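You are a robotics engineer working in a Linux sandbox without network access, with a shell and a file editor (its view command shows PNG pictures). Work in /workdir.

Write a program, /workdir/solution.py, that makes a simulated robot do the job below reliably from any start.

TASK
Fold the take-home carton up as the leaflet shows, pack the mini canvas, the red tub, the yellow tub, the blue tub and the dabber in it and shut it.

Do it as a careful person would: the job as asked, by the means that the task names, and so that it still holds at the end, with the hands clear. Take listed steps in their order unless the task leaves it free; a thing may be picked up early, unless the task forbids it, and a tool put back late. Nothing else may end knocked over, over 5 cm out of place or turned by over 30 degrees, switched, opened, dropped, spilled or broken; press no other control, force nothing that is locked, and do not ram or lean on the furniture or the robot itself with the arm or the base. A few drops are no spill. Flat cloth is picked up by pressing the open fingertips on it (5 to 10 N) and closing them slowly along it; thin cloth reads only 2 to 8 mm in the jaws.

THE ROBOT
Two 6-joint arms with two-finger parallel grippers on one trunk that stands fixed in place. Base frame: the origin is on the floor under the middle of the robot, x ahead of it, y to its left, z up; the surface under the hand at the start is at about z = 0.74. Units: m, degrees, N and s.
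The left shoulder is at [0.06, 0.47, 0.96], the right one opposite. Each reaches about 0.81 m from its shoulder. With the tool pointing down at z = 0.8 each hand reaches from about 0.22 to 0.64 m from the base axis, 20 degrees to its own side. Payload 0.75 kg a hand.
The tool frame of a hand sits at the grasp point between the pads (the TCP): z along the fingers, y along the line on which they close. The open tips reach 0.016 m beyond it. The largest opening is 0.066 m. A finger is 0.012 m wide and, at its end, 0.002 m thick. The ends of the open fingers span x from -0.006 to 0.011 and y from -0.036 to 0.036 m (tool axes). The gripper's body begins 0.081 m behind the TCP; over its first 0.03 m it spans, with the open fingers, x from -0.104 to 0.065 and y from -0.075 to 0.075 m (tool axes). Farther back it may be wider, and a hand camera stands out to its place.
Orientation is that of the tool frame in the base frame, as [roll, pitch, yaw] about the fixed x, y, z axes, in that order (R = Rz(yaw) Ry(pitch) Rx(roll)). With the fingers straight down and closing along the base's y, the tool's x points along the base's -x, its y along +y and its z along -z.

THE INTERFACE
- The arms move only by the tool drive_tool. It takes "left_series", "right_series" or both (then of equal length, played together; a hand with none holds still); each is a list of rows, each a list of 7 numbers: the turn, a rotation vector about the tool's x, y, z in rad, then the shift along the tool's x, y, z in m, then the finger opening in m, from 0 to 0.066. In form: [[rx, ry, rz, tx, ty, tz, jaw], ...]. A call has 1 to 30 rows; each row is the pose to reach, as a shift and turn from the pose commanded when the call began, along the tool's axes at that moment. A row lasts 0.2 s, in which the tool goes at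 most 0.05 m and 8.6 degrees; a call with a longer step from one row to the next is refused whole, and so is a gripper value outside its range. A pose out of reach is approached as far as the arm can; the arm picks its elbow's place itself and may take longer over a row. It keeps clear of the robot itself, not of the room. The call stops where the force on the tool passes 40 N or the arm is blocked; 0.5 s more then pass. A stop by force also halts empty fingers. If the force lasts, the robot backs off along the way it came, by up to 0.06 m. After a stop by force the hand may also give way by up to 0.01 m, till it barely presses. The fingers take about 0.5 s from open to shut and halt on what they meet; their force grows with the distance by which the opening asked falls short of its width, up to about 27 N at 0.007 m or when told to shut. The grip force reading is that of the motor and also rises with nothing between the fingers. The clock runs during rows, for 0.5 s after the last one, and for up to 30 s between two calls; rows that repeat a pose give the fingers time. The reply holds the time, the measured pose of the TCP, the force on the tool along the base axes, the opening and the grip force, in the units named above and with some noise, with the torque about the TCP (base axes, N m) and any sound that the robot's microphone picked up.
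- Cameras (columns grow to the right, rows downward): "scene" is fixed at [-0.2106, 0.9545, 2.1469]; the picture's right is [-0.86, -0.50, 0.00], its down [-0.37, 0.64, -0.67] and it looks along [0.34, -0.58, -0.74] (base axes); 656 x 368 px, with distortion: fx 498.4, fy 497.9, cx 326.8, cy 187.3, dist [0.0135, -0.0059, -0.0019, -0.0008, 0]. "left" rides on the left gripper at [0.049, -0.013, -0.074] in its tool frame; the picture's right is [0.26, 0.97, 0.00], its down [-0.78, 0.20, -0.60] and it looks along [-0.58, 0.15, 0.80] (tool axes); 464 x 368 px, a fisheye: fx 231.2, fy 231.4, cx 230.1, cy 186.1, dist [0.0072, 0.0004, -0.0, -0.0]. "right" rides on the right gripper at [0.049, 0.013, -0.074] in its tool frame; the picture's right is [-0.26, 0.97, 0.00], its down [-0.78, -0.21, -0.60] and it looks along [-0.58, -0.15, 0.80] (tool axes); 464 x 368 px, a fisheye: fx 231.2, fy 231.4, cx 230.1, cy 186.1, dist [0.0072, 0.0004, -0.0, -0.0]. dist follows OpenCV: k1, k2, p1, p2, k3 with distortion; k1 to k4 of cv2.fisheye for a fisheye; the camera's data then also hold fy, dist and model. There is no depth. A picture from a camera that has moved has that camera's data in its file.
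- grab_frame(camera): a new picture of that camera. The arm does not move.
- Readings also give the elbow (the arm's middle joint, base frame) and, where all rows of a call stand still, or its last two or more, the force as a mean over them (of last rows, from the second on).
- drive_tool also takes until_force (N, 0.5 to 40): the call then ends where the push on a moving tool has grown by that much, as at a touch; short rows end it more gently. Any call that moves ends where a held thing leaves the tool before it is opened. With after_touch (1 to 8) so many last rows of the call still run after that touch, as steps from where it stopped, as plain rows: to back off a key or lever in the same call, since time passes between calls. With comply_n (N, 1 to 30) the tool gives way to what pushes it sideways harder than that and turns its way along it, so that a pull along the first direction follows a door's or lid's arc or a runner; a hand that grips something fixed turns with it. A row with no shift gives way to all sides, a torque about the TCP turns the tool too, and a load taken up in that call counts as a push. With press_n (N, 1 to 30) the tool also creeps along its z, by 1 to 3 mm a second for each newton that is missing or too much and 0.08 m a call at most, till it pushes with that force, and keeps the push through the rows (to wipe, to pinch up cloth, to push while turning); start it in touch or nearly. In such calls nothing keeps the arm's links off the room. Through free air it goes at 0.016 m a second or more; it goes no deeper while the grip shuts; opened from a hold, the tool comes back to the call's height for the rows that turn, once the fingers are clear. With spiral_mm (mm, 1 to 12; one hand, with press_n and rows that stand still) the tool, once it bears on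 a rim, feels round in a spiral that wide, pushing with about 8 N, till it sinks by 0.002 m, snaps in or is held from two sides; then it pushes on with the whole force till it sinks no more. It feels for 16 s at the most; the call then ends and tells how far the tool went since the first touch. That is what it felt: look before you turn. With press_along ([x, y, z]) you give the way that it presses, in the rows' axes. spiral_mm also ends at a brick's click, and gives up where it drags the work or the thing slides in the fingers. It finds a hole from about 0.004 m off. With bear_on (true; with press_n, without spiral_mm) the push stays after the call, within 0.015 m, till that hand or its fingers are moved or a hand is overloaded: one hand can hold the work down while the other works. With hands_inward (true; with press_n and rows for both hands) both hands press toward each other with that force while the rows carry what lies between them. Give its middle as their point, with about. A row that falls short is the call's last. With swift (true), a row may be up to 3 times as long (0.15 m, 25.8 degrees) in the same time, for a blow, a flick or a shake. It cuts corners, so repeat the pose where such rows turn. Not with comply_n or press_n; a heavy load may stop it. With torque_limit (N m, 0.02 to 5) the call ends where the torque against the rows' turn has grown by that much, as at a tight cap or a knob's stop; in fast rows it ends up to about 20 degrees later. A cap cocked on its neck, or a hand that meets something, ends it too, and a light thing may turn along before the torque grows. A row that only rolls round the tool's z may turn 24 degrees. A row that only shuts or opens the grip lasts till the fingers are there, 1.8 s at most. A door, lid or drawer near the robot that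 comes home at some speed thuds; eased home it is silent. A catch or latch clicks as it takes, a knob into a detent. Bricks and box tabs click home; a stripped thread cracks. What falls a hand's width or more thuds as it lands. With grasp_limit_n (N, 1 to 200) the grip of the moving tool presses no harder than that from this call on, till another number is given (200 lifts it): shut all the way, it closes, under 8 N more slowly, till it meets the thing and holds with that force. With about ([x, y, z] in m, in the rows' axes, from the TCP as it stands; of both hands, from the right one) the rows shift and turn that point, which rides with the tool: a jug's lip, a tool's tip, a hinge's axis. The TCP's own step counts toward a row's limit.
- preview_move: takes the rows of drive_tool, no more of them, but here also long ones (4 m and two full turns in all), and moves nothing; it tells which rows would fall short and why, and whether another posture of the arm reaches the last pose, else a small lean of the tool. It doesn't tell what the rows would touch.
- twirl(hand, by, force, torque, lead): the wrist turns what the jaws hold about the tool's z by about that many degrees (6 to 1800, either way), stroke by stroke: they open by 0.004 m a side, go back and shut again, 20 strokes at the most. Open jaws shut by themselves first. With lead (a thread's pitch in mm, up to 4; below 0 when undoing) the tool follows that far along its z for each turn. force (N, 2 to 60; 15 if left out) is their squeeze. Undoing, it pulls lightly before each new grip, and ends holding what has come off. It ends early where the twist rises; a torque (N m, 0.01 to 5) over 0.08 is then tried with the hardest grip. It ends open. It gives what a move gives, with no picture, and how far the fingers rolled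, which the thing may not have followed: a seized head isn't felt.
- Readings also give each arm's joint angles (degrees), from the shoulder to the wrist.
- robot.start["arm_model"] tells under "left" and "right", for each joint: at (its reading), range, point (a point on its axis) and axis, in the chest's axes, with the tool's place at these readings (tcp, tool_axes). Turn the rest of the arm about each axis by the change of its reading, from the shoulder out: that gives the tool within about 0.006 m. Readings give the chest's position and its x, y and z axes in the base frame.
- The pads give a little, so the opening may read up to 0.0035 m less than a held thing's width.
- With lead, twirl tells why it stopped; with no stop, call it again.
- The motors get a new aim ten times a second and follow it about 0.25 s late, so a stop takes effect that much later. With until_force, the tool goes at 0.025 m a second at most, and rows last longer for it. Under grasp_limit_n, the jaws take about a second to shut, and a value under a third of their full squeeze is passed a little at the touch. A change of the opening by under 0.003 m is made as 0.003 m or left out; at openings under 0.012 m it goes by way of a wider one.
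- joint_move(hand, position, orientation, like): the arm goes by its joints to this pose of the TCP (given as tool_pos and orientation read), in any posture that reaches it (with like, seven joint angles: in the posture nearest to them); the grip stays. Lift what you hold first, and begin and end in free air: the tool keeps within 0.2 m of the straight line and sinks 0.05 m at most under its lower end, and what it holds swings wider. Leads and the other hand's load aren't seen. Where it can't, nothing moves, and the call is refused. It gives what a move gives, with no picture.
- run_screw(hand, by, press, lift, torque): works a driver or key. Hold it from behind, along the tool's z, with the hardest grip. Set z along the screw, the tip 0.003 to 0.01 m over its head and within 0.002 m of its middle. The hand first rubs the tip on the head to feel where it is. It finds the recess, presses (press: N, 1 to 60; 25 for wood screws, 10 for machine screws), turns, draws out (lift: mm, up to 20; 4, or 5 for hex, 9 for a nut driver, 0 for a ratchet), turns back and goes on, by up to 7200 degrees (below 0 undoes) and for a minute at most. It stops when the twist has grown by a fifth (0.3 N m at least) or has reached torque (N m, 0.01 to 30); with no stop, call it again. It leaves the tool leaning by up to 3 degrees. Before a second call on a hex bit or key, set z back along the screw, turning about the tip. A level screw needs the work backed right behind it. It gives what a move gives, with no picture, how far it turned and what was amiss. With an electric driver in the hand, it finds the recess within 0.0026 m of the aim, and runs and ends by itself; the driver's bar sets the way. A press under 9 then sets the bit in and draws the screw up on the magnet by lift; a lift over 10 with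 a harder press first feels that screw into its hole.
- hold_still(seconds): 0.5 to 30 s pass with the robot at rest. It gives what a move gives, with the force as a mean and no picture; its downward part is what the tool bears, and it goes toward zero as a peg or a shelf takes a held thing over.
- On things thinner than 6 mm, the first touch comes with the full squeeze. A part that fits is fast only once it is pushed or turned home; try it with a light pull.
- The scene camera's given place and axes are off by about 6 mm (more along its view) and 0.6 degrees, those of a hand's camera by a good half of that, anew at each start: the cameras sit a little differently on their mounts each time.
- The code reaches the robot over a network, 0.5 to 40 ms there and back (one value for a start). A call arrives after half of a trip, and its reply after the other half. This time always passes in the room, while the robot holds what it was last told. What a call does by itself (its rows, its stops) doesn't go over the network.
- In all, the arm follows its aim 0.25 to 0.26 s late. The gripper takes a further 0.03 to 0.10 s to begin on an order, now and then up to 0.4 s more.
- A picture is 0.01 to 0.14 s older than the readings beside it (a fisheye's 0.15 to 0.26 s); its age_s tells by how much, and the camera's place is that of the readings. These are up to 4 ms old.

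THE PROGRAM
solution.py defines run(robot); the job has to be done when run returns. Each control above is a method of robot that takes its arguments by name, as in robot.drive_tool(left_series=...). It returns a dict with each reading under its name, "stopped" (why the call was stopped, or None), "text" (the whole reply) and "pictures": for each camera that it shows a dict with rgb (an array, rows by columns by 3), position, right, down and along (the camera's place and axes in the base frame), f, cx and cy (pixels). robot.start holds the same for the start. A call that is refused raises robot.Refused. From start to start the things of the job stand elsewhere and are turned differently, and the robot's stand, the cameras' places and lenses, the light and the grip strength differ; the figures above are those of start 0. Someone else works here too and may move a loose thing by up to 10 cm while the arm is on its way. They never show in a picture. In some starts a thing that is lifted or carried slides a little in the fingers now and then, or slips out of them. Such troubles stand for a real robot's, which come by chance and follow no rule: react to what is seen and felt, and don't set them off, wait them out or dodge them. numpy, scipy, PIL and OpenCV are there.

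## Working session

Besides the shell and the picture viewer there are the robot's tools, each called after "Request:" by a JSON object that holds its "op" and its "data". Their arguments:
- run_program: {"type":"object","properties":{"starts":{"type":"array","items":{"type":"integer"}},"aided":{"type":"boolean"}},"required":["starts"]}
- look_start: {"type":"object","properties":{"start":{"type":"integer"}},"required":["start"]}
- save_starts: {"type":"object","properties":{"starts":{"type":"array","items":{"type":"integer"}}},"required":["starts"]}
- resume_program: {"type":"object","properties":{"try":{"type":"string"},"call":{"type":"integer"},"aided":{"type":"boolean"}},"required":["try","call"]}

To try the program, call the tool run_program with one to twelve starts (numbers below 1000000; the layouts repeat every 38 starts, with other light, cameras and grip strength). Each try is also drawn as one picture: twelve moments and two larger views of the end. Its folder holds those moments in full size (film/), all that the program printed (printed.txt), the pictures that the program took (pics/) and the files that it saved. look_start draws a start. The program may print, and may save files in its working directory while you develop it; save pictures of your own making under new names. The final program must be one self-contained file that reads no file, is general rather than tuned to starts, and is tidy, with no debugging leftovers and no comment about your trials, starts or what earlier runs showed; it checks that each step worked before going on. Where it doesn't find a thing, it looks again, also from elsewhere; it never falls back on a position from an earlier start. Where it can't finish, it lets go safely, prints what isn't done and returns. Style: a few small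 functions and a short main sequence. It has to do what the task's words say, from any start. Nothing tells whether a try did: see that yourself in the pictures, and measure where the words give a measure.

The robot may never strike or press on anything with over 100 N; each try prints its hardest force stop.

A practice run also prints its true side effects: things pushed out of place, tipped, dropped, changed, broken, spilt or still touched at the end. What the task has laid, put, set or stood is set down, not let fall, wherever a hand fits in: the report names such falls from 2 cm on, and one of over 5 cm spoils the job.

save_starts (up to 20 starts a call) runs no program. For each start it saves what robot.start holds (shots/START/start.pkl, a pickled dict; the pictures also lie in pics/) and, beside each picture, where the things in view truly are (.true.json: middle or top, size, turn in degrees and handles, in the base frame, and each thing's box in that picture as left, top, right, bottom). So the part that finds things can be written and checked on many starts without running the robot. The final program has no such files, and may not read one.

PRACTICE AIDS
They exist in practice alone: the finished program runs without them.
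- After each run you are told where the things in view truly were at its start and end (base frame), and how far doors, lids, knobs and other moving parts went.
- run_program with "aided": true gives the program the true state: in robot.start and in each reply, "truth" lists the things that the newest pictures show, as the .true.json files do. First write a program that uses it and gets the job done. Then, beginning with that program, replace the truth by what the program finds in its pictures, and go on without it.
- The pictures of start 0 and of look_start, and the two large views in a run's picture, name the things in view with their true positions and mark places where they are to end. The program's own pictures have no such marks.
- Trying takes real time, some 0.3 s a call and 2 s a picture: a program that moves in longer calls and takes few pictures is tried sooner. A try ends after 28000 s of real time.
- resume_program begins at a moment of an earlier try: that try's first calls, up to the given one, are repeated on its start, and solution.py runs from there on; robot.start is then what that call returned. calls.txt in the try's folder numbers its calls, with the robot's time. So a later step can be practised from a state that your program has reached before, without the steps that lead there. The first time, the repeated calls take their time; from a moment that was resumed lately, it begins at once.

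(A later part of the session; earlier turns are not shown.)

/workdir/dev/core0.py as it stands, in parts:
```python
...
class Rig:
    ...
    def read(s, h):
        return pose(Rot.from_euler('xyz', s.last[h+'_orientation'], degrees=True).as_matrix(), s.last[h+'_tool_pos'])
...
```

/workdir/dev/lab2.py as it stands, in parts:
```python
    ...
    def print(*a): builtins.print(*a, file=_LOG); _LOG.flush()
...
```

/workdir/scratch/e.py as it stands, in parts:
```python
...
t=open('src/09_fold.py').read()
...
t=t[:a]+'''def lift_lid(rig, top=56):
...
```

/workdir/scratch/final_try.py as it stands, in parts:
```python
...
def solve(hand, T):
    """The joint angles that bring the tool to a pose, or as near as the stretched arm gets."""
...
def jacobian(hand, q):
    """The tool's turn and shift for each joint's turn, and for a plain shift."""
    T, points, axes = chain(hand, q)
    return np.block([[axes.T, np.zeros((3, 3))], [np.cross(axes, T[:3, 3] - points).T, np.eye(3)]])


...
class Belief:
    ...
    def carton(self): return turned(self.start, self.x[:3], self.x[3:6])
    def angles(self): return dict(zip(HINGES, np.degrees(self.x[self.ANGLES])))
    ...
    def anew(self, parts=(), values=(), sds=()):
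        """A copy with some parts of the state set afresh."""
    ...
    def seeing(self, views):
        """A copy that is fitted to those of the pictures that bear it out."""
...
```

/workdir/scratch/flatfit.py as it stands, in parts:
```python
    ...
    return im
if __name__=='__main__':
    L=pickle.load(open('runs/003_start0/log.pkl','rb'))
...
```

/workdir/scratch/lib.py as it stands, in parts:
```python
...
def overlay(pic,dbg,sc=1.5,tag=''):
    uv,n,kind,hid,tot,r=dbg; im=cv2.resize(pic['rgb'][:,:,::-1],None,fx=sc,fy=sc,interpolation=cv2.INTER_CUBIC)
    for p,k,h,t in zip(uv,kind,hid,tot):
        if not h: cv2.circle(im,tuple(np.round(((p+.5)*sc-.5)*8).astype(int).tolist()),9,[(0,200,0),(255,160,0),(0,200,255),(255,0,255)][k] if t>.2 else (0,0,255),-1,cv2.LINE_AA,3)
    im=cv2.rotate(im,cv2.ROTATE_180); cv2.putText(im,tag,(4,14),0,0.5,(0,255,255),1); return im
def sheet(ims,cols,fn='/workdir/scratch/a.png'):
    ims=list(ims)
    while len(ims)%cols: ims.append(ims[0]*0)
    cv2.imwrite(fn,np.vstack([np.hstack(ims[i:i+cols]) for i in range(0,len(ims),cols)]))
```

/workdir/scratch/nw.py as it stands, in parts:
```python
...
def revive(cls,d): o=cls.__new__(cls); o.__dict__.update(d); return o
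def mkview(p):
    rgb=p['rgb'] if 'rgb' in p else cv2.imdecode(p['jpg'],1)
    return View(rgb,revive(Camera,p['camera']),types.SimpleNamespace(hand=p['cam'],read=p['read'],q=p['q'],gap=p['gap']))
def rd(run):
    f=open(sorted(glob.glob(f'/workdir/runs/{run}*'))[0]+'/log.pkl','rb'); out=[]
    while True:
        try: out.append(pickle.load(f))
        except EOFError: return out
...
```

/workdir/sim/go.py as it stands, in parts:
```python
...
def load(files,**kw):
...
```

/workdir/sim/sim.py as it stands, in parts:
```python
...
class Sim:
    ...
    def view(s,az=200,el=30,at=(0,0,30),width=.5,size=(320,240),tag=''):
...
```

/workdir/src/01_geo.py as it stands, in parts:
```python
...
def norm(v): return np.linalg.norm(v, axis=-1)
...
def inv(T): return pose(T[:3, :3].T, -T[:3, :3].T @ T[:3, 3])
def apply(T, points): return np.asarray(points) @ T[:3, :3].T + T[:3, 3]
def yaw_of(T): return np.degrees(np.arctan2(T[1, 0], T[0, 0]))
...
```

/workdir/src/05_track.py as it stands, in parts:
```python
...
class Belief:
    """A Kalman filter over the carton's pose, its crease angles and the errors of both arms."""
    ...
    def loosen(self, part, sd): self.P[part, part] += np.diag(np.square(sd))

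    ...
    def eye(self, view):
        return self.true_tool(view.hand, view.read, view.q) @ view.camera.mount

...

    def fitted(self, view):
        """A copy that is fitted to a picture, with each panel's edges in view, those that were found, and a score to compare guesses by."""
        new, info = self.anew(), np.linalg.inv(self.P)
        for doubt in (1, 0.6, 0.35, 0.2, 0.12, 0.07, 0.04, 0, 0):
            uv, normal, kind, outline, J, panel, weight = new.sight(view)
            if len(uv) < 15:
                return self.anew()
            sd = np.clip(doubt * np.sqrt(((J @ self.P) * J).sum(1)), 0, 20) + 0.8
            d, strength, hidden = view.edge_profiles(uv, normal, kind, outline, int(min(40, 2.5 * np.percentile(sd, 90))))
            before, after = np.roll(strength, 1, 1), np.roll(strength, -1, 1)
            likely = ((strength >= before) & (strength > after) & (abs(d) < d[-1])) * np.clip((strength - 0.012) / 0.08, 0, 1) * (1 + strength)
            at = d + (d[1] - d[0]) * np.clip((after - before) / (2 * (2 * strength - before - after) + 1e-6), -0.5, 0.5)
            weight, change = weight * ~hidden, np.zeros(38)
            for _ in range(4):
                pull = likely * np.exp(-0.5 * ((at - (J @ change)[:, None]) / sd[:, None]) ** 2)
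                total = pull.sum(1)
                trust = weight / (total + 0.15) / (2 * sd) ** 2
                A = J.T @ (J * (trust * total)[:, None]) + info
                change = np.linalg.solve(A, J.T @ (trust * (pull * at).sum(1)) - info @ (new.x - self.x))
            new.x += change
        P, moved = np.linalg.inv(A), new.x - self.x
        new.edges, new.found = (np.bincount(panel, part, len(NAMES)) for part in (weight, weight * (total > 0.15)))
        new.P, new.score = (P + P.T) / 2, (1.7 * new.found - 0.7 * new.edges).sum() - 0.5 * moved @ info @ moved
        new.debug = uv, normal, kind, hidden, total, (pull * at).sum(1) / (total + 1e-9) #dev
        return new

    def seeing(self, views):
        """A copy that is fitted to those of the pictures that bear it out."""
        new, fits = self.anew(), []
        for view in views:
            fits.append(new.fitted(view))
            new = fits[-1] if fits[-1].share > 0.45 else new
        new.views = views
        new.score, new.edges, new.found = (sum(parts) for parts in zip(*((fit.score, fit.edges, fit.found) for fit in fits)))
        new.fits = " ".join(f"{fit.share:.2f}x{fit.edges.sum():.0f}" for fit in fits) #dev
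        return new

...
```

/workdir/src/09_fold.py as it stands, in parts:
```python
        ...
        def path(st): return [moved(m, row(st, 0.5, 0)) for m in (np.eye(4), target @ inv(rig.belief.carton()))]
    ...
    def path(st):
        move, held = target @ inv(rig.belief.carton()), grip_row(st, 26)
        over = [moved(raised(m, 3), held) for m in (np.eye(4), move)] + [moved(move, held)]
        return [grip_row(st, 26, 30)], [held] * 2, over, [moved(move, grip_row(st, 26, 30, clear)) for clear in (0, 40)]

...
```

View /workdir/scratch/a.png

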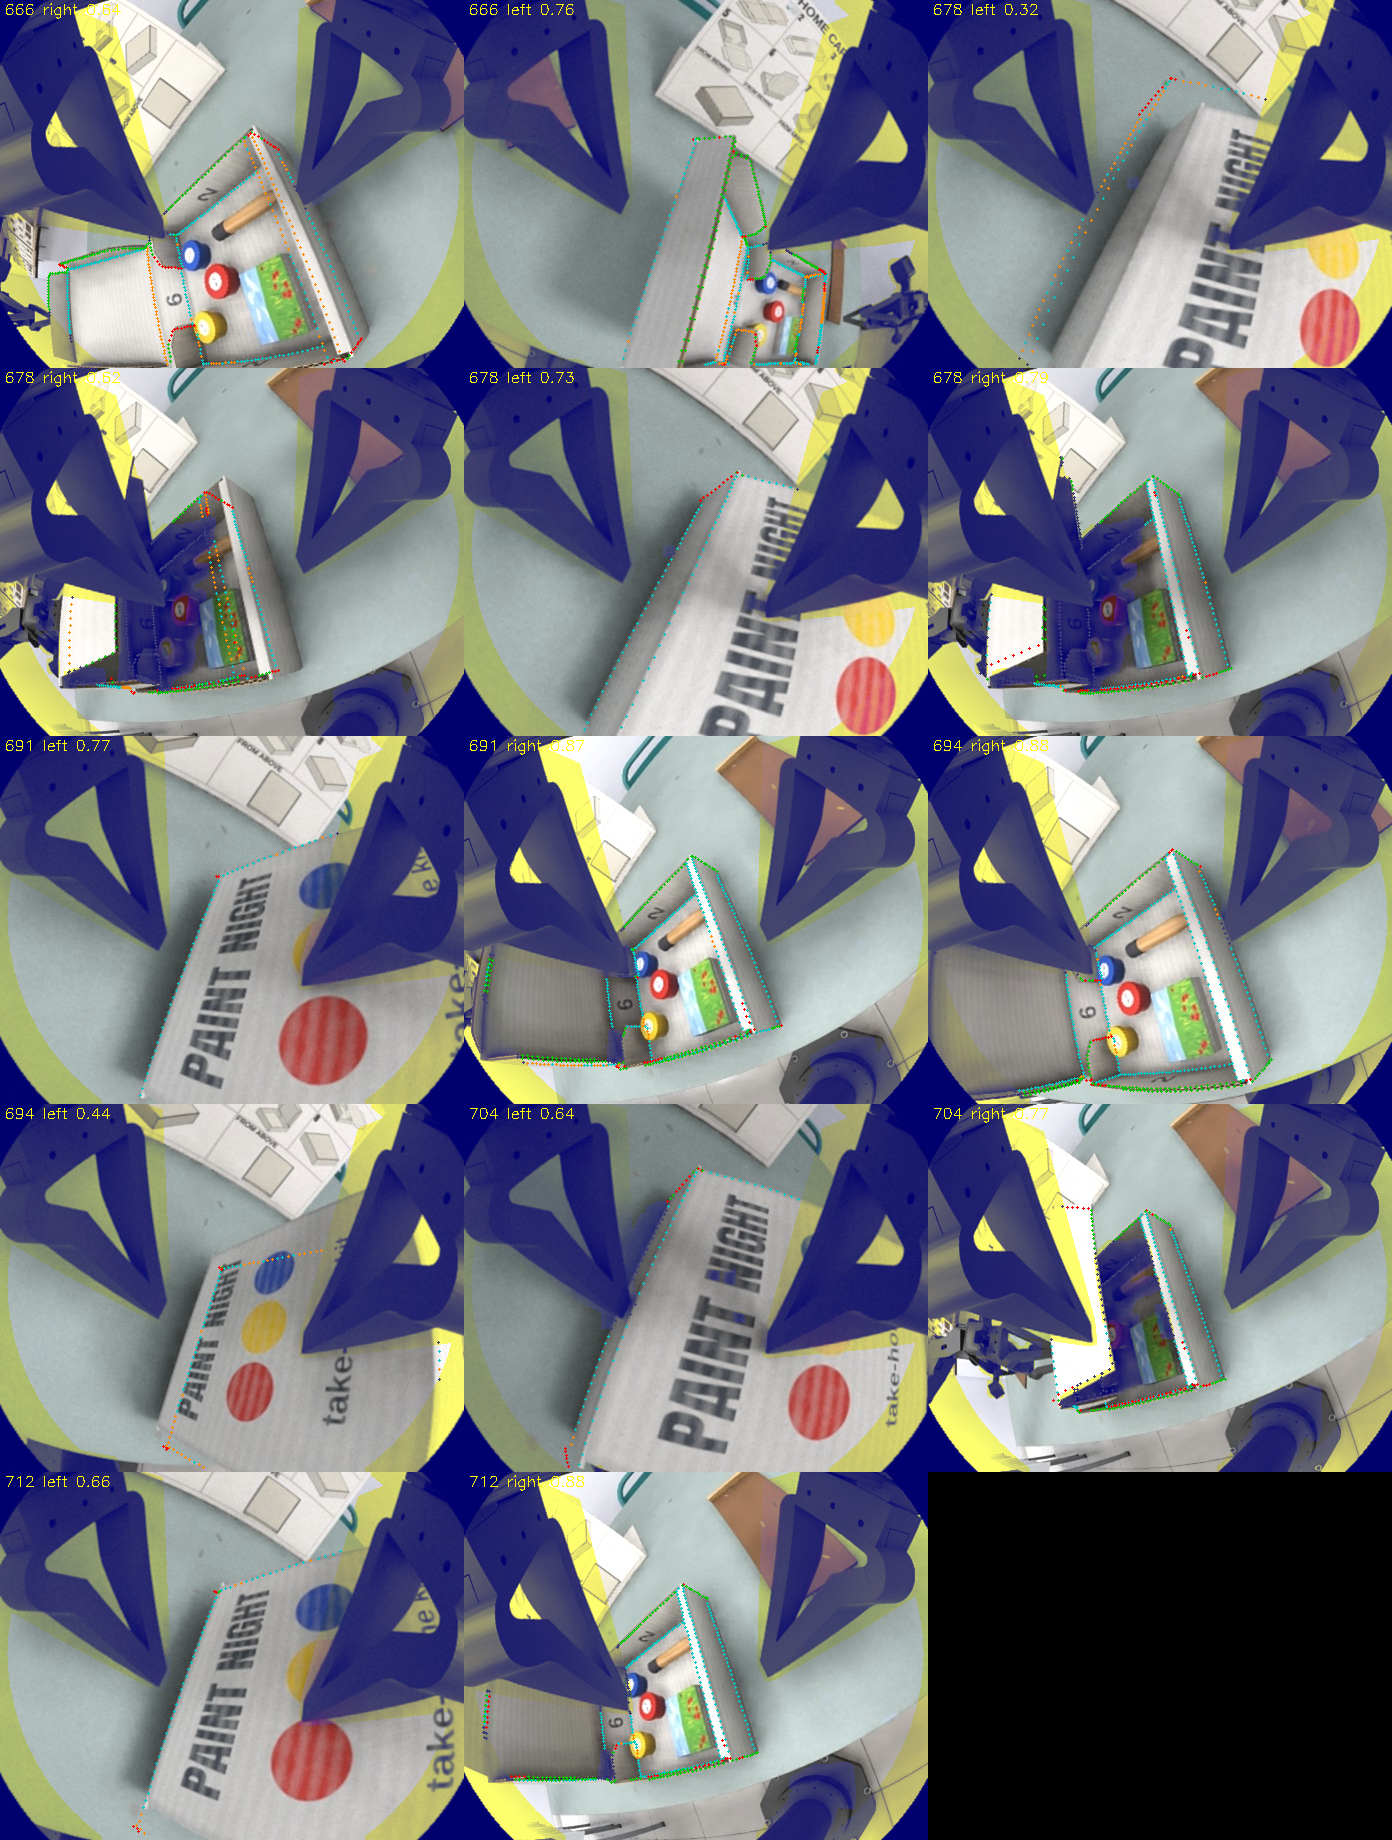

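```bash
cd /workdir; nproc; for d in runs/05[5-8]_*; do echo -n "${d#runs/}:$(grep -c '^ACT lid' $d/log.txt) "; done; echo; cat > scratch/t25.py <<'E'
exec(open('/workdir/scratch/nw.py').read())
run,lo,hi=sys.argv[1],int(sys.argv[2]),int(sys.argv[3])
for e in rd(run):
    if e['tag']!='look' or not lo<=e['n']<=hi: continue
    views=[mkview(p) for p in e['pics']]; t=e['truth'].get('carton')
    def show(B):
        s=f"{B.share:.2f} sc{B.score:.0f} [{B.fits}]"
        if t: C=B.carton(); s+=f" d{((C[:2,3]-t['centre'][:2])*1000).round(0)} y{yaw_of(C)-t['yaw']:.0f}"
        return s+f" b{B.angles()['back']:.0f} l{B.angles()['lid']:.0f}"
    bs=[revive(Belief,dict(d,views=None)) for d in e['beliefs']]
    t0=time.time(); B,b=max(((b.seeing(views),b) for b in bs),key=lambda b:b[0].score); dt=(time.time()-t0)/len(bs)
    out=[]
    for dx,dy in ((0,1),(0,-1),(1,0),(-1,0)):
        n=b.anew(); n.x[3:6]+=b.carton()[:3,:3]@[dx*.011,dy*.011,0]; out.append(n.seeing(views))
    R=b.seeing(views[::-1])
    print(e['n'],''.join(v.hand[0] for v in views),f'{dt:.2f}s',show(B),'| shift',show(max(out,key=lambda b:b.score)),'| rev',show(R), 'sd',(np.sqrt(np.diag(b.P))[3:5]*1000).round(1))
E
python3 scratch/t25.py 058_start25 540 712
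```

```text
2
055_start45:7 056_start77:1 056_start81:0 056_start82:1 056_start83:1 056_start85:1 056_start86:1 056_start87:1 056_start89:0 056_start92:1 056_start93:1 056_start94:1 056_start95:1 057_start121:1 057_start124:1 057_start76:2 057_start78:1 057_start79:5 057_start80:1 057_start81:1 057_start84:1 057_start88:1 057_start89:1 057_start90:1 057_start91:1 058_start20:1 058_start21:1 058_start22:1 058_start23:0 058_start24:1 058_start25:20 058_start26:1 058_start27:1 058_start28:1 058_start29:1 058_start30:1 058_start31:1 
540 l 0.05s 0.79 sc95 [0.79x135] d[3. 8.] y0 b0 l0 | shift 0.79 sc94 [0.79x136] d[3. 8.] y0 b0 l0 | rev 0.79 sc95 [0.79x135] d[3. 8.] y0 b0 l0 sd [6.7 6.6]
551 lr 0.13s 0.89 sc325 [0.87x128 0.89x392] d[1. 6.] y0 b8 l-2 | shift 0.90 sc347 [0.87x128 0.90x414] d[-0.  6.] y0 b8 l-2 | rev 0.75 sc242 [0.79x289 0.75x418] d[-0.  6.] y0 b8 l8 sd [8. 8.]
554 lr 0.12s 0.81 sc246 [0.79x197 0.81x360] d[1. 6.] y-0 b8 l-1 | shift 0.82 sc246 [0.82x199 0.82x359] d[-5.  5.] y-1 b8 l-2 | rev 0.81 sc247 [0.81x162 0.81x361] d[1. 6.] y-0 b8 l-1 sd [3.8 3.6]
558 l 0.07s 0.79 sc125 [0.79x184] d[1. 6.] y0 b8 l-1 | shift 0.79 sc125 [0.79x186] d[2. 6.] y0 b8 l-1 | rev 0.79 sc125 [0.79x184] d[1. 6.] y0 b8 l-1 sd [6.8 6.6]
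569 lr 0.16s 0.80 sc332 [0.80x304 0.80x503] d[0. 9.] y0 b35 l-2 | shift 0.82 sc349 [0.79x306 0.82x502] d[-2. 12.] y0 b36 l-2 | rev 0.83 sc352 [0.82x200 0.83x504] d[1. 6.] y1 b34 l-1 sd [8. 8.]
572 lr 0.08s 0.80 sc47 [0.55x6 0.80x63] d[ 1. 10.] y0 b35 l-2 | shift 0.79 sc41 [0.55x6 0.79x58] d[-10.   9.] y1 b35 l-2 | rev 0.80 sc47 [0.78x57 0.80x63] d[ 1. 10.] y0 b35 l-2 sd [3.2 2.9]
584 lr 0.09s 0.71 sc99 [0.53x10 0.71x184] d[-1. 10.] y1 b36 l-2 | shift 0.72 sc97 [0.56x8 0.72x181] d[-9. 11.] y1 b35 l-2 | rev 0.71 sc100 [0.71x175 0.71x185] d[-1. 10.] y1 b35 l-2 sd [3.6 3.5]
602 rl 0.09s 0.90 sc134 [0.84x63 0.90x157] d[ 1. 12.] y-0 b36 l-2 | shift 0.90 sc135 [0.86x65 0.90x157] d[ 8. 13.] y-1 b36 l-2 | rev 0.90 sc135 [0.89x94 0.90x156] d[ 0. 12.] y-0 b36 l-2 sd [3.8 3.7]
620 rl 0.10s 0.84 sc176 [0.83x60 0.84x232] d[ 1. 11.] y-0 b35 l-2 | shift 0.80 sc156 [0.72x64 0.80x235] d[-0.  3.] y-0 b35 l-2 | rev 0.84 sc175 [0.83x172 0.84x231] d[ 1. 10.] y-0 b35 l-2 sd [4.  3.8]
638 rl 0.10s 0.81 sc148 [0.81x59 0.81x208] d[ 2. 11.] y-0 b35 l-2 | shift 0.79 sc137 [0.71x64 0.79x213] d[-1.  3.] y1 b35 l-2 | rev 0.80 sc144 [0.77x149 0.80x208] d[ 2. 11.] y-0 b35 l-2 sd [4.  3.8]
657 lr 0.10s 0.80 sc109 [0.52x10 0.80x159] d[2. 9.] y0 b35 l-2 | shift 0.76 sc116 [0.39x14 0.76x189] d[ 4. 20.] y-0 b36 l-2 | rev 0.80 sc109 [0.80x147 0.80x158] d[2. 9.] y0 b35 l-2 sd [3.8 3.7]
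666 rl 0.15s 0.70 sc236 [0.63x240 0.70x478] d[ 1. 12.] y0 b35 l-3 | shift 0.77 sc298 [0.78x246 0.77x498] d[ 9. 10.] y0 b35 l-2 | rev 0.74 sc269 [0.77x237 0.74x476] d[ 2. 13.] y0 b35 l-3 sd [3.9 3.8]
678 lr 0.12s 0.55 sc45 [0.31x50 0.55x190] d[-1. 35.] y4 b89 l55 | shift 0.55 sc43 [0.32x48 0.55x188] d[-7. 36.] y4 b89 l55 | rev 0.56 sc47 [0.56x189 0.32x49] d[-1. 35.] y4 b89 l55 sd [5.3 5.1]
678 lr 0.12s 0.78 sc129 [0.71x48 0.78x207] d[1. 6.] y2 b90 l52 | shift 0.78 sc131 [0.71x48 0.78x208] d[1. 6.] y2 b90 l52 | rev 0.68 sc92 [0.65x152 0.68x200] d[ 3. 14.] y2 b91 l52 sd [14.7 14.5]
687 lr 0.11s 0.75 sc113 [0.74x46 0.75x197] d[-0.  8.] y2 b91 l81 | shift 0.76 sc119 [0.76x46 0.76x198] d[1. 4.] y2 b90 l81 | rev 0.60 sc68 [0.60x197 0.40x53] d[-1. 20.] y1 b89 l85 sd [5.7 5.3]
691 lr 0.12s 0.87 sc211 [0.79x28 0.87x265] d[-1.  6.] y1 b54 l53 | shift 0.86 sc208 [0.76x28 0.86x266] d[-1.  4.] y1 b54 l53 | rev 0.86 sc204 [0.86x234 0.86x262] d[-1.  6.] y1 b54 l53 sd [8. 8.]
694 rl 0.12s 0.83 sc213 [0.83x296 0.44x40] d[-2.  5.] y1 b52 l54 | shift 0.82 sc207 [0.87x263 0.82x302] d[-4.  0.] y3 b52 l53 | rev 0.84 sc216 [0.48x40 0.84x297] d[-2.  3.] y2 b52 l54 sd [4.4 3.7]
704 lr 0.11s 0.77 sc111 [0.66x45 0.77x183] d[-4.  7.] y2 b89 l60 | shift 0.72 sc103 [0.53x54 0.72x193] d[-6.  6.] y3 b88 l61 | rev 0.73 sc102 [0.77x138 0.73x191] d[-7.  7.] y3 b89 l60 sd [5.6 5.2]
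712 lr 0.12s 0.87 sc194 [0.69x34 0.87x245] d[-6.  9.] y2 b57 l50 | shift 0.87 sc194 [0.71x34 0.87x243] d[-8.  9.] y2 b57 l50 | rev 0.84 sc184 [0.87x211 0.84x245] d[-4.  9.] y2 b53 l50 sd [8. 8.]
```

```bash
cd /workdir; cat > scratch/multi.py <<'E'
exec(open('/workdir/scratch/nw.py').read())
import inspect,multiprocessing as mp,textwrap
src=open('/workdir/src/05_track.py').read()
a=src.index('    def fitted'); b=src.index('    def seeing')
f=textwrap.dedent(src[a:b]).replace('def fitted(self, view):','def fitted2(self, view, offset=0., first=0):').replace("    for doubt in (1, 0.6, 0.35, 0.2, 0.12, 0.07, 0.04, 0, 0):","    new.x += offset\n    for doubt in (1, 0.6, 0.35, 0.2, 0.12, 0.07, 0.04, 0, 0)[first:]:")
exec(f); Belief.fitted2=fitted2
def offset(b,view,d):
    # least-surprising state change that moves the carton relative to this camera by d
    H=np.zeros((3,38)); H[:,3:6]=np.eye(3); c=b.carton()[:3,3]
    Jq=jacobian(view.hand,view.q); r=c-view.read[:3,3]
    H[:,Belief.ARM[view.hand]]=-(Jq[3:]+np.cross(Jq[:3].T,r).T)
    H=H[:2]; return b.P@H.T@np.linalg.solve(H@b.P@H.T,d[:2])
def job(run):
    out=[]
    for k,e in enumerate(rd(run)):
        if e['tag']!='look' or k%int(sys.argv[1]): continue
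        views=[mkview(p) for p in e['pics']]
        bs=[revive(Belief,dict(d,views=None)) for d in e['beliefs']]
        b=bs[0] if len(bs)==1 else max(bs,key=lambda b:b.seeing(views).score)
        for v in views:
            F=b.fitted(v)
            if F.edges.sum()>25:
                R=b.carton()[:3,:3]; res={'base':(F.score,F.share)}
                def best(fs): g=max(fs,key=lambda g:g.score); return g.score,g.share,1000*norm(apply(inv(g.eye(v)),g.carton()[:3,3])-apply(inv(F.eye(v)),F.carton()[:3,3]))
                D=[R@[dx*.010,dy*.010,0] for dx,dy in ((0,1),(0,-1),(1,0),(-1,0))]
                res['prior0']=best([b.fitted2(v,offset(b,v,d),0) for d in D])
                res['fit2']=best([b.fitted2(v,F.x-b.x+offset(b,v,d),2) for d in D])
                res['fit4']=best([b.fitted2(v,F.x-b.x+offset(b,v,d),4) for d in D])
                res['narrow']=best([b.fitted2(v,0,2)])
                n=b.anew(); n.loosen(Belief.ARM[v.hand],[*np.radians([.15,.2,.3,.7,.7,.7]),.001,.001,.001]); res['loose']=best([n.fitted(v)])
                out.append((run,e['n'],v.hand,e['doing'],F.edges.sum(),res))
            b=F if F.share>.45 else b
    return out
if __name__=='__main__':
    runs=[os.path.basename(d) for p in sys.argv[2:] for d in sorted(glob.glob(f'/workdir/runs/{p}*'))]
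    with mp.Pool(2) as p: R=sum(p.map(job,runs,1),[])
    pickle.dump(R,open('/workdir/scratch/multi.pkl','wb'))
    print(len(R))
E
time python3 scratch/multi.py 2 058_start2[0-5] 057_start79
cat > scratch/multi2.py <<'E'
import pickle,numpy as np
R=pickle.load(open('/workdir/scratch/multi.pkl','rb'))
sh=np.array([r[5]['base'][1] for r in R]); print(np.percentile(sh,[5,10,25,50,75]).round(2))
for k in R[0][5]:
    if k=='base': continue
    g=np.array([(r[5][k][0]-r[5]['base'][0])/r[4] for r in R]); mm=np.array([r[5][k][2] for r in R])
    print(k,'gain>.1:',(g>.1).sum(),'&mm>4',((g>.1)&(mm>4)).sum(),'gain>.2:',(g>.2).sum(),'loss>.1',(g<-.1).sum(),'base shares of gainers',np.sort(sh[(g>.1)&(mm>4)]).round(2))
for r in R:
    b=r[5]['base']; k=max(r[5],key=lambda k:r[5][k][0])
    if (r[5][k][0]-b[0])/r[4]>.13 and r[5][k][2]>4: print(r[0][-7:],r[1],r[2][0],r[3],int(r[4]),' '.join(f'{k}:{v[0]:.0f}/{v[1]:.2f}'+(f'/{v[2]:.0f}' if len(v)>2 else '') for k,v in r[5].items()))
E
python3 scratch/multi2.py
```

```text
697
[0.66 0.72 0.79 0.84 0.89]
prior0 gain>.1: 7 &mm>4 4 gain>.2: 2 loss>.1 0 base shares of gainers [0.34 0.56 0.71 0.74]
fit2 gain>.1: 18 &mm>4 11 gain>.2: 2 loss>.1 36 base shares of gainers [0.5  0.51 0.56 0.62 0.62 0.68 0.7  0.71 0.74 0.74 0.75]
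fit4 gain>.1: 9 &mm>4 5 gain>.2: 2 loss>.1 314 base shares of gainers [0.54 0.61 0.69 0.7  0.74]
narrow gain>.1: 6 &mm>4 5 gain>.2: 2 loss>.1 41 base shares of gainers [0.68 0.7  0.74 0.74 0.74]
loose gain>.1: 5 &mm>4 3 gain>.2: 2 loss>.1 8 base shares of gainers [0.2  0.62 0.71]
start20 544 r place 90 base:18/0.51 prior0:20/0.52/0 fit2:33/0.61/6 fit4:7/0.44/8 narrow:23/0.54/5 loose:20/0.52/0
start23 741 l lift_lid 132 base:51/0.62 prior0:79/0.74/3 fit2:90/0.75/4 fit4:75/0.73/2 narrow:48/0.60/5 loose:100/0.80/5
start24 630 r carry 138 base:82/0.74 prior0:83/0.73/2 fit2:106/0.81/5 fit4:87/0.73/9 narrow:103/0.80/4 loose:77/0.75/5
start24 696 r place 148 base:56/0.62 prior0:69/0.65/3 fit2:80/0.71/5 fit4:50/0.60/8 narrow:66/0.64/3 loose:53/0.60/0
start25 935 l shut 35 base:23/0.70 prior0:23/0.71/0 fit2:29/0.78/10 fit4:28/0.77/10 narrow:27/0.75/8 loose:22/0.69/1
start79 354 r roll_front 115 base:28/0.54 prior0:42/0.61/0 fit2:42/0.61/0 fit4:46/0.62/5 narrow:44/0.62/0 loose:30/0.55/0
start79 700 l lay 95 base:48/0.71 prior0:63/0.72/13 fit2:50/0.72/0 fit4:50/0.71/2 narrow:-16/0.31/11 loose:63/0.71/14
start79 724 l carry 64 base:32/0.68 prior0:33/0.68/0 fit2:57/0.87/13 fit4:27/0.65/5 narrow:57/0.87/13 loose:32/0.68/0
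start79 771 r raise_back 141 base:76/0.74 prior0:79/0.75/0 fit2:95/0.80/8 fit4:93/0.77/8 narrow:14/0.46/28 loose:81/0.76/0
start79 777 l raise_back 184 base:-23/0.34 prior0:49/0.53/76 fit2:-21/0.35/1 fit4:-21/0.35/1 narrow:-54/0.27/59 loose:-20/0.35/2
start79 817 l raise_back 270 base:130/0.69 prior0:129/0.69/0 fit2:130/0.70/0 fit4:199/0.78/13 narrow:126/0.69/0 loose:133/0.70/0
start79 848 r carry 163 base:90/0.74 prior0:118/0.78/20 fit2:104/0.77/5 fit4:96/0.72/7 narrow:133/0.81/18 loose:92/0.74/1
start79 972 r shut 201 base:72/0.61 prior0:70/0.60/0 fit2:73/0.62/0 fit4:110/0.70/7 narrow:40/0.52/9 loose:63/0.62/8
start79 972 l shut 88 base:-31/0.20 prior0:-30/0.20/0 fit2:-30/0.20/0 fit4:-31/0.20/0 narrow:-31/0.20/0 loose:68/0.78/16
real	4m52.751s
user	9m22.300s
sys	0m0.172s
```

```bash
cd /workdir; cat > scratch/multi3.py <<'E'
sys_argv=__import__('sys').argv
exec(open('/workdir/scratch/multi.py').read().split('def job')[0])
ims=[]
for spec in sys_argv[1:]:
    run,n,h=spec.split(':')
    e=[e for e in rd(run) if e['n']==int(n) and e['tag']=='look'][0]
    views=[mkview(p) for p in e['pics']]
    b=max((revive(Belief,dict(d,views=None)) for d in e['beliefs']),key=lambda b:b.seeing(views).score)
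    for v in views:
        F=b.fitted(v)
        if v.hand[0]==h:
            R=b.carton()[:3,:3]; D=[R@[dx*.010,dy*.010,0] for dx,dy in ((0,1),(0,-1),(1,0),(-1,0))]
            G=max([b.fitted2(v,F.x-b.x+offset(b,v,d),k) for d in D for k in (2,4)]+[b.fitted2(v,0,2)],key=lambda g:g.score)
            t=e['truth'].get('carton'); 
            for B in (F,G):
                d=((B.carton()[:2,3]-t['centre'][:2])*1000).round(0) if t else ''
                ims.append(overlay(v,B,f"{n} {B.share:.2f} {B.score:.0f} {d}"))
        b=F if F.share>.45 else b
sheet(ims,4)
E
python3 scratch/multi3.py 058_start25:666:r 057_start79:817:l 057_start79:848:r 057_start79:771:r 058_start23:741:l 058_start24:630:r
```

```text
(no output)
```

View /workdir/scratch/a.png

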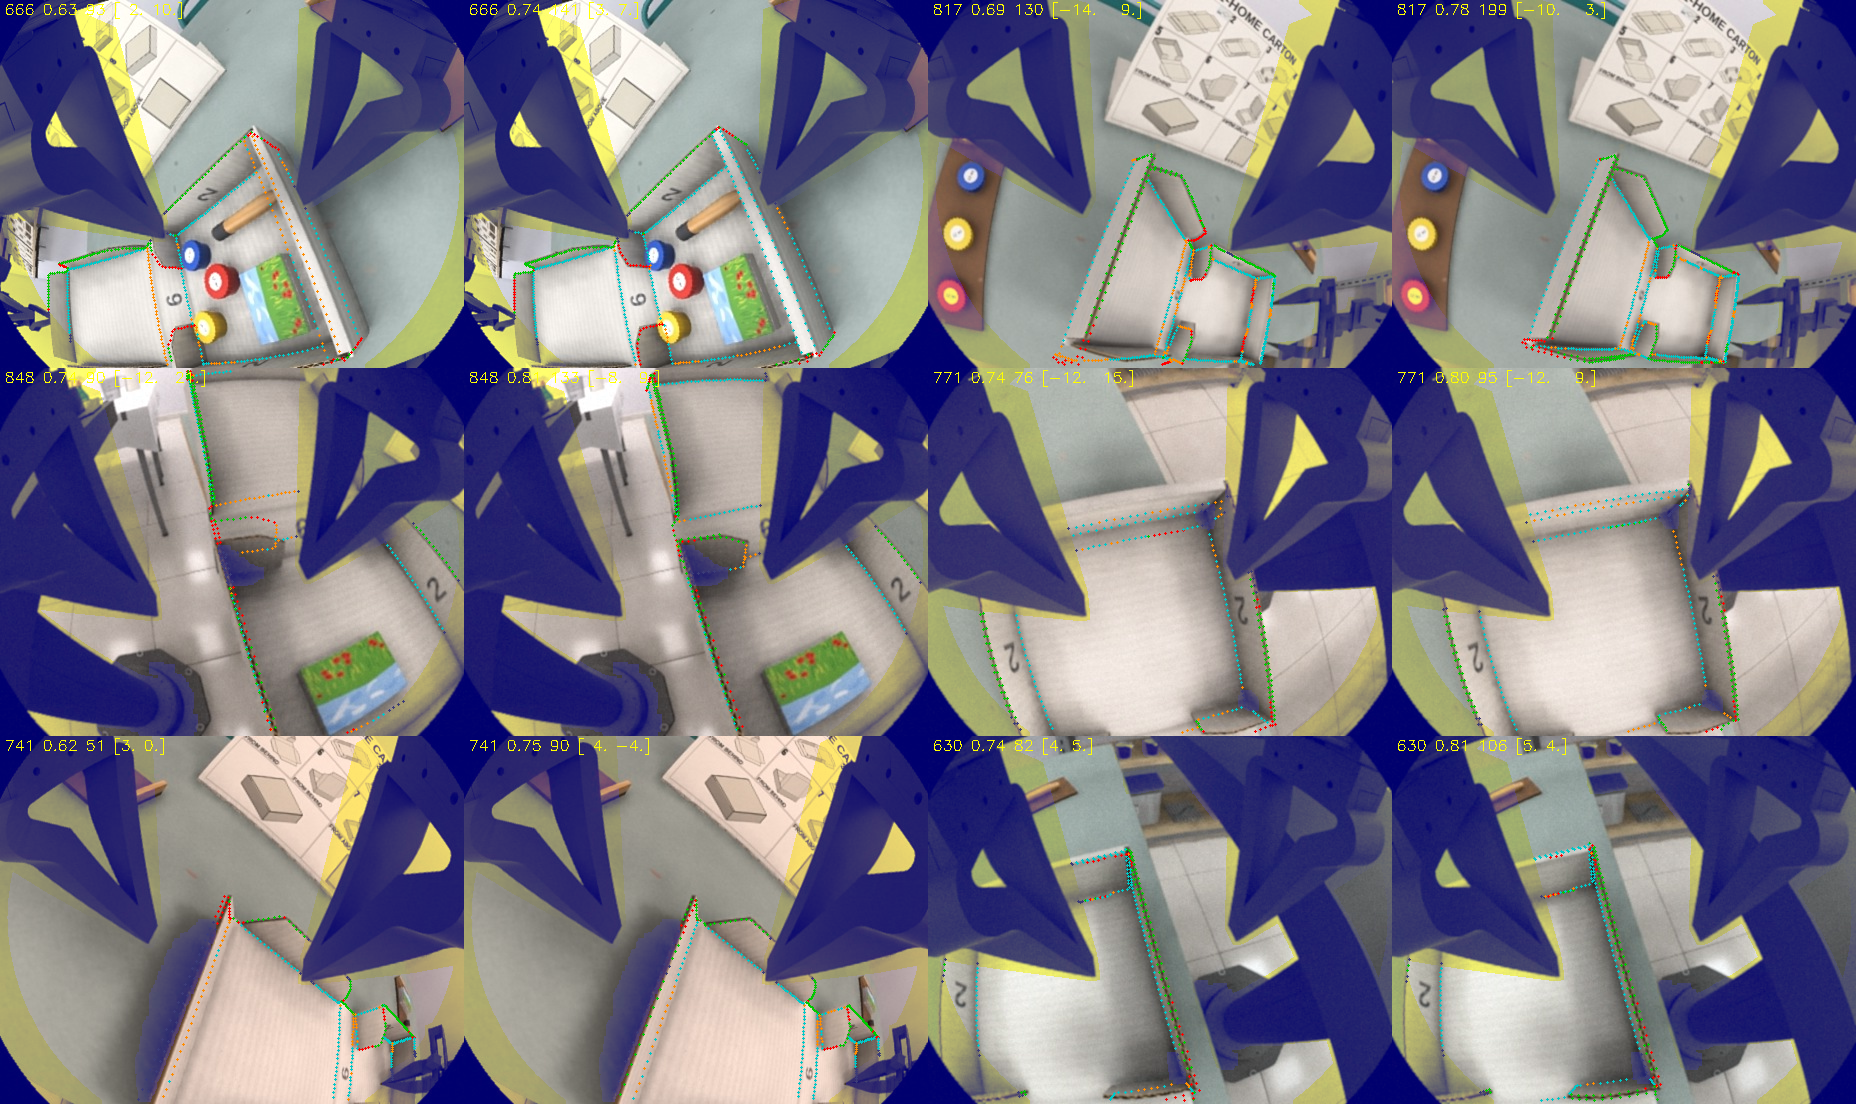

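```bash
cd /workdir; for r in 057_start76 057_start79; do awk '/^ACT lid/{on=1} on' runs/$r/log.txt | grep -v '^== mark' | cut -c1-200 | head -$([ $r = 057_start76 ] && echo 26 || echo 62); echo; done
```

```text
ACT lid shut 13.2
 stances front r along 0 lean 0 tilt 0 side -1 score 13.2; back l along 0 lean 0 tilt 0 side 1 score 14.5;
 see 643 rl 0.75 0.66x251 0.75x487 top+10 inner-6 flap+4 mm+14
   !! 647 stopped in row 1 (right hand): the force on the tool passed its limit at 40 N ; 
UPSET 647 stopped in row 1 (right hand): the force on the tool passed its limit at 40 N (the readings are from after the stop); the commanded pose is now the measured one
 see 654 lr 0.89 0.89x182 0.89x321 top+9 inner-8 flap+4 mm+9
  -> 654 t=853 [ 0.401 -0.081] -1 top=90(81) inner=90(98) wingR=95(96)
ACT lid shut 13.2
 stances front r along 0 lean -8 tilt 0 side -1 score 13.2; back l along 0 lean 8 tilt 0 side 1 score 13.4;
 see 657 rl 0.77 0.75x268 0.77x540 top+8 inner-8 flap+5 mm+10
 #662 swing | l [-6 189 192] e[-0 2 3] F[-3 2 -5] gap 0.0/22 | hold 7 | lid=2 | [0.392, -0.084, 0.741] 0.0 0
 #663 swing | l [-5 107 72] e[0 1 -3] F[-5 6 3] gap 0.0/22 | hold 6 | back=80 | [0.392, -0.084, 0.741] -1.0 0
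 #664 swing | l [-4 70 84] e[1 7 -9] F[-8 11 3] gap 0.0/22 | hold 7 | back=91 lid=28 | [0.39, -0.085, 0.741] 0.0 0
 #665 swing | l [-7 74 59] e[-2 -2 -1] F[-7 7 4] gap 64.3/1 | hold 4 | lid=51 | [0.388, -0.086, 0.741] 2.0 0
 #666 swing | l [-8 71 54] e[-2 -1 -0] F[-7 7 4] gap 64.3/1 | hold 3 | lid=59 | [0.388, -0.085, 0.741] 2.0 0
 see 669 lr 0.77 0.67x51 0.77x211 top+8 flap+6 mm+12
 #671 first | r [-5 -89 140] e[0 4 5] F[-0 -1 -4] gap 0.0/22 | hold 7 | | [0.388, -0.087, 0.741] 2.0 0
 #672 tuck | r [-5 -70 108] e[0 7 4] F[-8 -6 2] gap 0.0/22 | l [2 76 55] e[-1 -0 -0] F[-5 4 2] gap 63.8/0 | lid=62 flap=102 | [0.387, -0.082, 0.741] 1.0 0
 #673 tuck | r [-7 -73 69] e[-2 4 2] F[1 -6 6] gap 0.0/22 | l [-1 68 47] e[5 -3 5] F[3 8 10] gap 64.4/1 | back=89 lid=71 flap=119 | [0.386, -0.089, 0.741] 2.0 0
 #674 tuck | r [-10 -78 43] e[-5 4 -2] F[-0 -4 6] gap 0.0/21 | l [-3 68 38] e[2 -3 5] F[2 8 14] gap 65.5/4 | back=86 lid=82 flap=110 bearR=89 | [0.384, -0.09, 0.741] 2.0 0
 #675 tuck | r [-10 -78 43] e[-5 7 -2] F[4 4 3] gap 0.0/21 | l [-4 68 38] e[2 -2 3] F[2 -0 17] gap 66.0/6 | bearL=89 | [0.384, -0.09, 0.741] 2.0 0
 #676 in | r [-55 -150 122] e[-0 -2 1] F[7 3 -4] gap 65.6/0 | hold 9 | lid=94 | [0.376, -0.086, 0.741] 3.0 0
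 see 678 lr 0.80 0.78x68 0.80x269 top+8 lid-5 bearL+7 bearR+8 mm+20
 #680 home | l [-7 74 29] e[-2 3 -3] F[6 -7 5] gap 64.9/3 | r [-2 -70 48] e[3 -4 2] F[-3 -5 19] gap 0.0/20 | flap=85 | [0.376, -0.085, 0.741] 3.0 0
 #683 off | l [-10 118 77] e[-4 3 -1] F[6 -7 -4] gap 63.9/0 | | [0.374, -0.084, 0.741] 3.0 0
 see 686 lr 0.84 0.83x116 0.84x287 top+8 inner-7 back+4 lid-7 flap-17 bearL+7 bearR+8 mm+24

ACT lid shut 13.3
 stances front r along 0 lean 0 tilt 0 side -1 score 13.3; back l along 0 lean 0 tilt 0 side 1 score 14.6;
 see 950 rl 0.62 0.46x215 0.62x419 top+5 inner-4 flap+4 mm+22
 see 950 rl 0.47 0.47x355 0.22x158 top+5 inner-4 flap+4 mm+8
 #955 swing | l [-7 189 183] e[-6 2 -6] F[-1 1 -5] gap 0.0/23 | hold 27 | front=91 top=94 inner=85 lid=3 | [0.444, -0.09, 0.741] 0.0 0
 #956 swing | l [-5 102 73] e[-4 -3 -1] F[-7 7 3] gap 0.0/23 | hold 27 | back=82 lid=5 bearR=89 | [0.444, -0.09, 0.741] 0.0 0
 #957 swing | l [7 75 86] e[8 12 -7] F[-6 11 4] gap 0.0/23 | hold 27 | back=91 lid=30 bearL=94 bearR=94 | [0.444, -0.09, 0.741] 0.0 0
 #958 swing | l [-2 72 60] e[-1 -3 -0] F[-7 7 5] gap 63.8/0 | hold 27 | lid=59 | [0.444, -0.09, 0.741] 0.0 0
 #959 swing | l [-2 71 57] e[-1 -1 4] F[-10 14 11] gap 63.5/0 | hold 26 | lid=64 | [0.444, -0.09, 0.741] 0.0 0
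 see 962 lr 0.39 0.08x48 0.39x258 top-5 inner+6 back+30 lid+31 bearL+7 bearR+4 mm+94 yaw+4
 see 962 lr 0.41 0.14x55 0.41x264 top-5 inner+6 back+30 lid+31 bearL+8 bearR+4 mm+92
UPSET 962 the carton does not look as expected
 see 969 lr 0.79 0.74x33 0.79x207 top-5 inner+6 lid-12 flap+4 bearL+7
  -> 969 t=1245 [ 0.418 -0.175] -8 inner=90(84) back=51(nan) lid=16(28) bearL=96(89)
ACT lid shut 7.1
 stances front r along 0 lean -8 tilt 0 side -1 score 13.1; back l along 0 lean -8 tilt 0 side 1 score 7.1;
 see 972 rl 0.63 0.51x203 0.63x302 top-5 inner+7 lid-8 wingR-5
 see 972 rl 0.49 0.49x291 0.20x89 top-5 inner+6 lid-8 wingR-5 mm+12
 #977 swing | l [4 111 131] e[-0 1 -0] F[-6 5 3] gap 0.0/23 | hold 7 | lid=36 wingR=97 | [0.418, -0.167, 0.741] -7.0 0
 #978 swing | l [-1 76 80] e[-5 -2 -3] F[-9 9 3] gap 0.0/23 | hold 5 | lid=47 bearL=90 bearR=90 | [0.418, -0.167, 0.741] -7.0 0
 #979 swing | l [-0 70 78] e[-5 -11 13] F[-8 5 9] gap 62.7/0 | hold 5 | back=85 lid=75 | [0.418, -0.167, 0.741] -7.0 0
UPSET 980 the lid is blocked
 see 987 lr 0.78 0.77x37 0.78x197 top-5 inner+5 bearL+7 mm+8
  -> 987 t=1266 [ 0.412 -0.173] -6 back=44(nan) lid=36(35) bearL=96(89)
ACT lid shut 9.4
 stances front r along 0 lean 8 tilt 0 side -1 score 12.9; back l along 0 lean -8 tilt 0 side 1 score 9.4;
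 see 990 rl 0.80 0.78x197 0.80x288 top-5 inner+5 wingR-6 mm+11
 #995 swing | l [3 109 130] e[-1 -1 -2] F[-8 7 3] gap 0.0/22 | hold 4 | lid=42 | [0.418, -0.167, 0.742] -7.0 0
 #996 swing | l [-1 74 78] e[-6 -4 -6] F[-10  9  3] gap 0.0/23 | hold 4 | back=83 lid=54 | [0.417, -0.169, 0.742] -6.0 0
 #997 swing | l [2 72 74] e[-3 -8 9] F[-8 6 10] gap 62.3/0 | hold 3 | lid=68 | [0.417, -0.169, 0.741] -7.0 0
 #998 swing | l [2 65 68] e[-3 -7 15] F[-9 8 17] gap 62.3/0 | hold 2 | back=87 lid=80 flap=58 | [0.417, -0.169, 0.741] -7.0 0
UPSET 999 the lid is blocked
 see 1006 lr 0.79 0.78x38 0.79x204 top-5 inner+5 bearL+6 mm+9
  -> 1006 t=1289 [ 0.412 -0.176] -6 wingR=90(nan)
ACT lid shut 8.5
 stances front r along 0 lean -18 tilt 0 side -1 score 12.0; back l along 0 lean -8 tilt 0 side 1 score 8.5;
 see 1009 rl 0.75 0.71x211 0.75x280 top-5 inner+5 wingR-6 mm+9
 #1014 swing | l [-4 120 73] e[-9 -2 -2] F[-9 8 2] gap 63.8/0 | hold 5 | back=70 lid=48 | [0.417, -0.171, 0.742] -6.0 0
 #1015 swing | l [1 81 64] e[-4 0 -0] F[-11 11  8] gap 63.5/0 | hold 5 | back=90 | [0.419, -0.172, 0.742] -7.0 0
 #1016 swing | l [8 75 63] e[3 2 9] F[-12 16 13] gap 63.5/0 | hold 7 | lid=54 bearL=91 bearR=91 | [0.424, -0.176, 0.742] -9.0 0
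 see 1019 lr 0.74 0.75x44 0.74x171 top-5 wingR-6 mm+10
 #1021 first | r [-2 -76 173] e[2 2 1] F[0 -1 -4] gap 0.0/22 | hold 9 | flap=57 | [0.426, -0.18, 0.741] -9.0 0
 #1022 tuck | r [-3 -66 133] e[2 2 2] F[-3 -7 5] gap 0.0/23 | l [7 72 69] e[6 -1 9] F[1 2 10] gap 63.5/0 | lid=56 flap=107 | [0.426, -0.18, 0.741] -9.0 0
 #1023 tuck | r [-3 -68 72] e[2 11 4] F[3 -3 3] gap 0.0/23 | l [12 58 69] e[6 -13 35] F[-9 16 24] gap 63.1/0 | flap=128 bearL=94 bearR=94 | [0.429, -0.194, 0.741] -11.0 0
 #1024 tuck | r [-8 -82 45] e[-3 2 -1] F[-2 -5 7] gap 0.0/22 | l [13 57 68] e[7 -14 42] F[1 6 34] gap 61.6/0 | lid=60 flap=111 bearR=96 | [0.43, -0.196, 0.741] -10.0 0
   !! 1025 stopped in row 2 (left hand): the force on the tool passed its limit at 46 N ; 
UPSET 1025 stopped in row 2 (left hand): the force on the tool passed its limit at 46 N (the readings are from after the stop); the commanded pose is now the measured one
 see 1032 lr 0.80 0.56x32 0.80x226 top-5 inner+6 flap-4 bearL+4
  -> 1032 t=1320 [ 0.424 -0.195] -9
ACT lid shut 5.5
 stances front r along 0 lean 0 tilt 0 side -1 score 13.9; back l along 0 lean -18 tilt 0 side 1 score 5.5;
 see 1035 rl 0.83 0.79x173 0.83x213 top-4 inner+6 wingR-7 mm+7
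 #1040 swing | l [-8 117 74] e[-13 -7 -2] F[-10  8  4] gap 65.7/0 | hold 3 | back=67 lid=47 bearL=90 | [0.43, -0.197, 0.741] -10.0 0
 #1041 swing | l [-5 79 57] e[-10 -4 -8] F[-11 10  3] gap 65.7/1 | hold 3 | back=82 lid=63 bearR=90 | [0.431, -0.199, 0.741] -10.0 0
 #1042 swing | l [0 73 48] e[-5 -1 -6] F[-12 11  3] gap 65.7/0 | hold 2 | back=87 lid=71 flap=62 | [0.433, -0.199, 0.741] -10.0 0
 see 1045 lr 0.77 0.78x44 0.77x208 top-4 flap+7 wingR-7 mm+10
 #1047 first | r [1 -90 143] e[1 2 4] F[-0 1 -4] gap 0.0/22 | hold 6 | lid=63 | [0.436, -0.201, 0.741] -11.0 0
 #1048 tuck | r [-2 -72 110] e[-2 5 3] F[-1 -3 3] gap 0.0/23 | l [11 82 58] e[7 3 3] F[9 -7 -3] gap 65.7/0 | back=83 lid=66 flap=93 | [0.434, -0.198, 0.741] -13.0 0
 #1049 tuck | r [-4 -72 69] e[-4 6 2] F[1 -2 3] gap 0.0/23 | l [6 68 48] e[1 -5 7] F[-4 9 7] gap 66.1/1 | back=90 lid=69 flap=120 | [0.432, -0.202, 0.741] -12.0 0
 #1050 tuck | r [-5 -79 42] e[-5 5 -3] F[2 1 2] gap 0.0/23 | l [5 69 38] e[-0 -4 5] F[8 -4 11] gap 66.1/0 | back=86 flap=109 | [0.43, -0.203, 0.741] -12.0 0
 #1051 tuck | r [-6 -80 42] e[-6 6 -3] F[3 5 -0] gap 0.0/22 | l [3 70 35] e[-2 -3 -0] F[-4 3 11] gap 66.1/1 | | [0.43, -0.203, 0.741] -12.0 0
 #1052 in | r [-48 -149 116] e[2 -6 0] F[5 2 -4] gap 66.1/0 | hold 7 | lid=94 | [0.433, -0.196, 0.741] -12.0 0
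```

```bash
cd /workdir; for s in 20 21 22 24 26 27 28 30; do echo "--- $s"; awk '/^ACT|^MOVE/{a=$0} /^UPSET|^WRONG|thud/{print a " :: " $0}' runs/058_start$s/log.txt | cut -c1-170; done
```

```text
--- 20
ACT lid shut 13.6 :: WRONG 652 {'flap': -23}
--- 21
ACT wingL lift 2.5 :: UPSET 445 a pose was out of reach
ACT wingL lift 2.2 :: UPSET 471 a pose was out of reach
--- 22
ACT lid shut 13.6 :: WRONG 675 {'flap': -30}
ACT lid shut 13.6 :: WRONG 683 {'flap': -25}
--- 24
ACT sideL lift 4.9 :: UPSET 89 stopped in row 3 (left hand): the force on the tool passed its limit at 40 N (the readings are from after the stop); the commanded pose is 
ACT bearL fold_ear -7.7 :: UPSET 197 a pose was out of reach
ACT front roll_front 9.6 :: UPSET 309 stopped in row 1 (right hand): the force on the tool passed its limit at 40 N (the readings are from after the stop); the commanded 
ACT front roll_front 7.2 :: UPSET 324 stopped in row 2 (right hand): the force on the tool passed its limit at 40 N (the readings are from after the stop); the commanded 
ACT front roll_front 5.4 :: UPSET 340 stopped in row 1 (right hand): the force on the tool passed its limit at 41 N (the readings are from after the stop); the commanded 
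ACT front roll_front 3.6 :: UPSET 357 stopped in row 2 (right hand): the force on the tool passed its limit at 40 N (the readings are from after the stop); the commanded 
ACT front roll_front 5.3 :: UPSET 373 stopped in row 2 (right hand): the force on the tool passed its limit at 40 N (the readings are from after the stop); the commanded 
ACT wingL lift 3.7 :: UPSET 495 a pose was out of reach
--- 26
ACT wingL lift 4.4 :: UPSET 402 stopped in row 16 (right hand): the force on the tool passed its limit at 40 N (the readings are from after the stop); the commanded pose 
ACT wingL lift 3.8 :: UPSET 441 stopped in row 4 (left hand): the force on the tool passed its limit at 40 N (the readings are from after the stop); the commanded pose is
ACT wingL lift 4.0 :: UPSET 506 stopped in row 3 (left hand): the force on the tool passed its limit at 40 N (the readings are from after the stop); the commanded pose is
ACT wingL lift 2.1 :: UPSET 537 stopped in row 5 (left hand): the force on the tool passed its limit at 40 N (the readings are from after the stop); the commanded pose is
--- 27
ACT front roll_front 10.4 :: WRONG 293 {'front': -28}
ACT front roll_front 10.4 :: WRONG 293 {'front': -28}
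--- 28
ACT sideR lift -0.4 :: UPSET 34 stopped in row 5 (left hand): the force on the tool passed its limit at 40 N (the readings are from after the stop) (hand on the other arm
ACT sideR lift 0.7 :: UPSET 58 stopped in row 5 (right hand): the arm was blocked (hand on something outside); the commanded pose is now the measured one
--- 30
MOVE slide [ 0.39 -0.13] 5 :: UPSET 11 stopped in row 3 (left hand): the force on the tool passed its limit at 40 N (the readings are from after the stop); the commanded 
```

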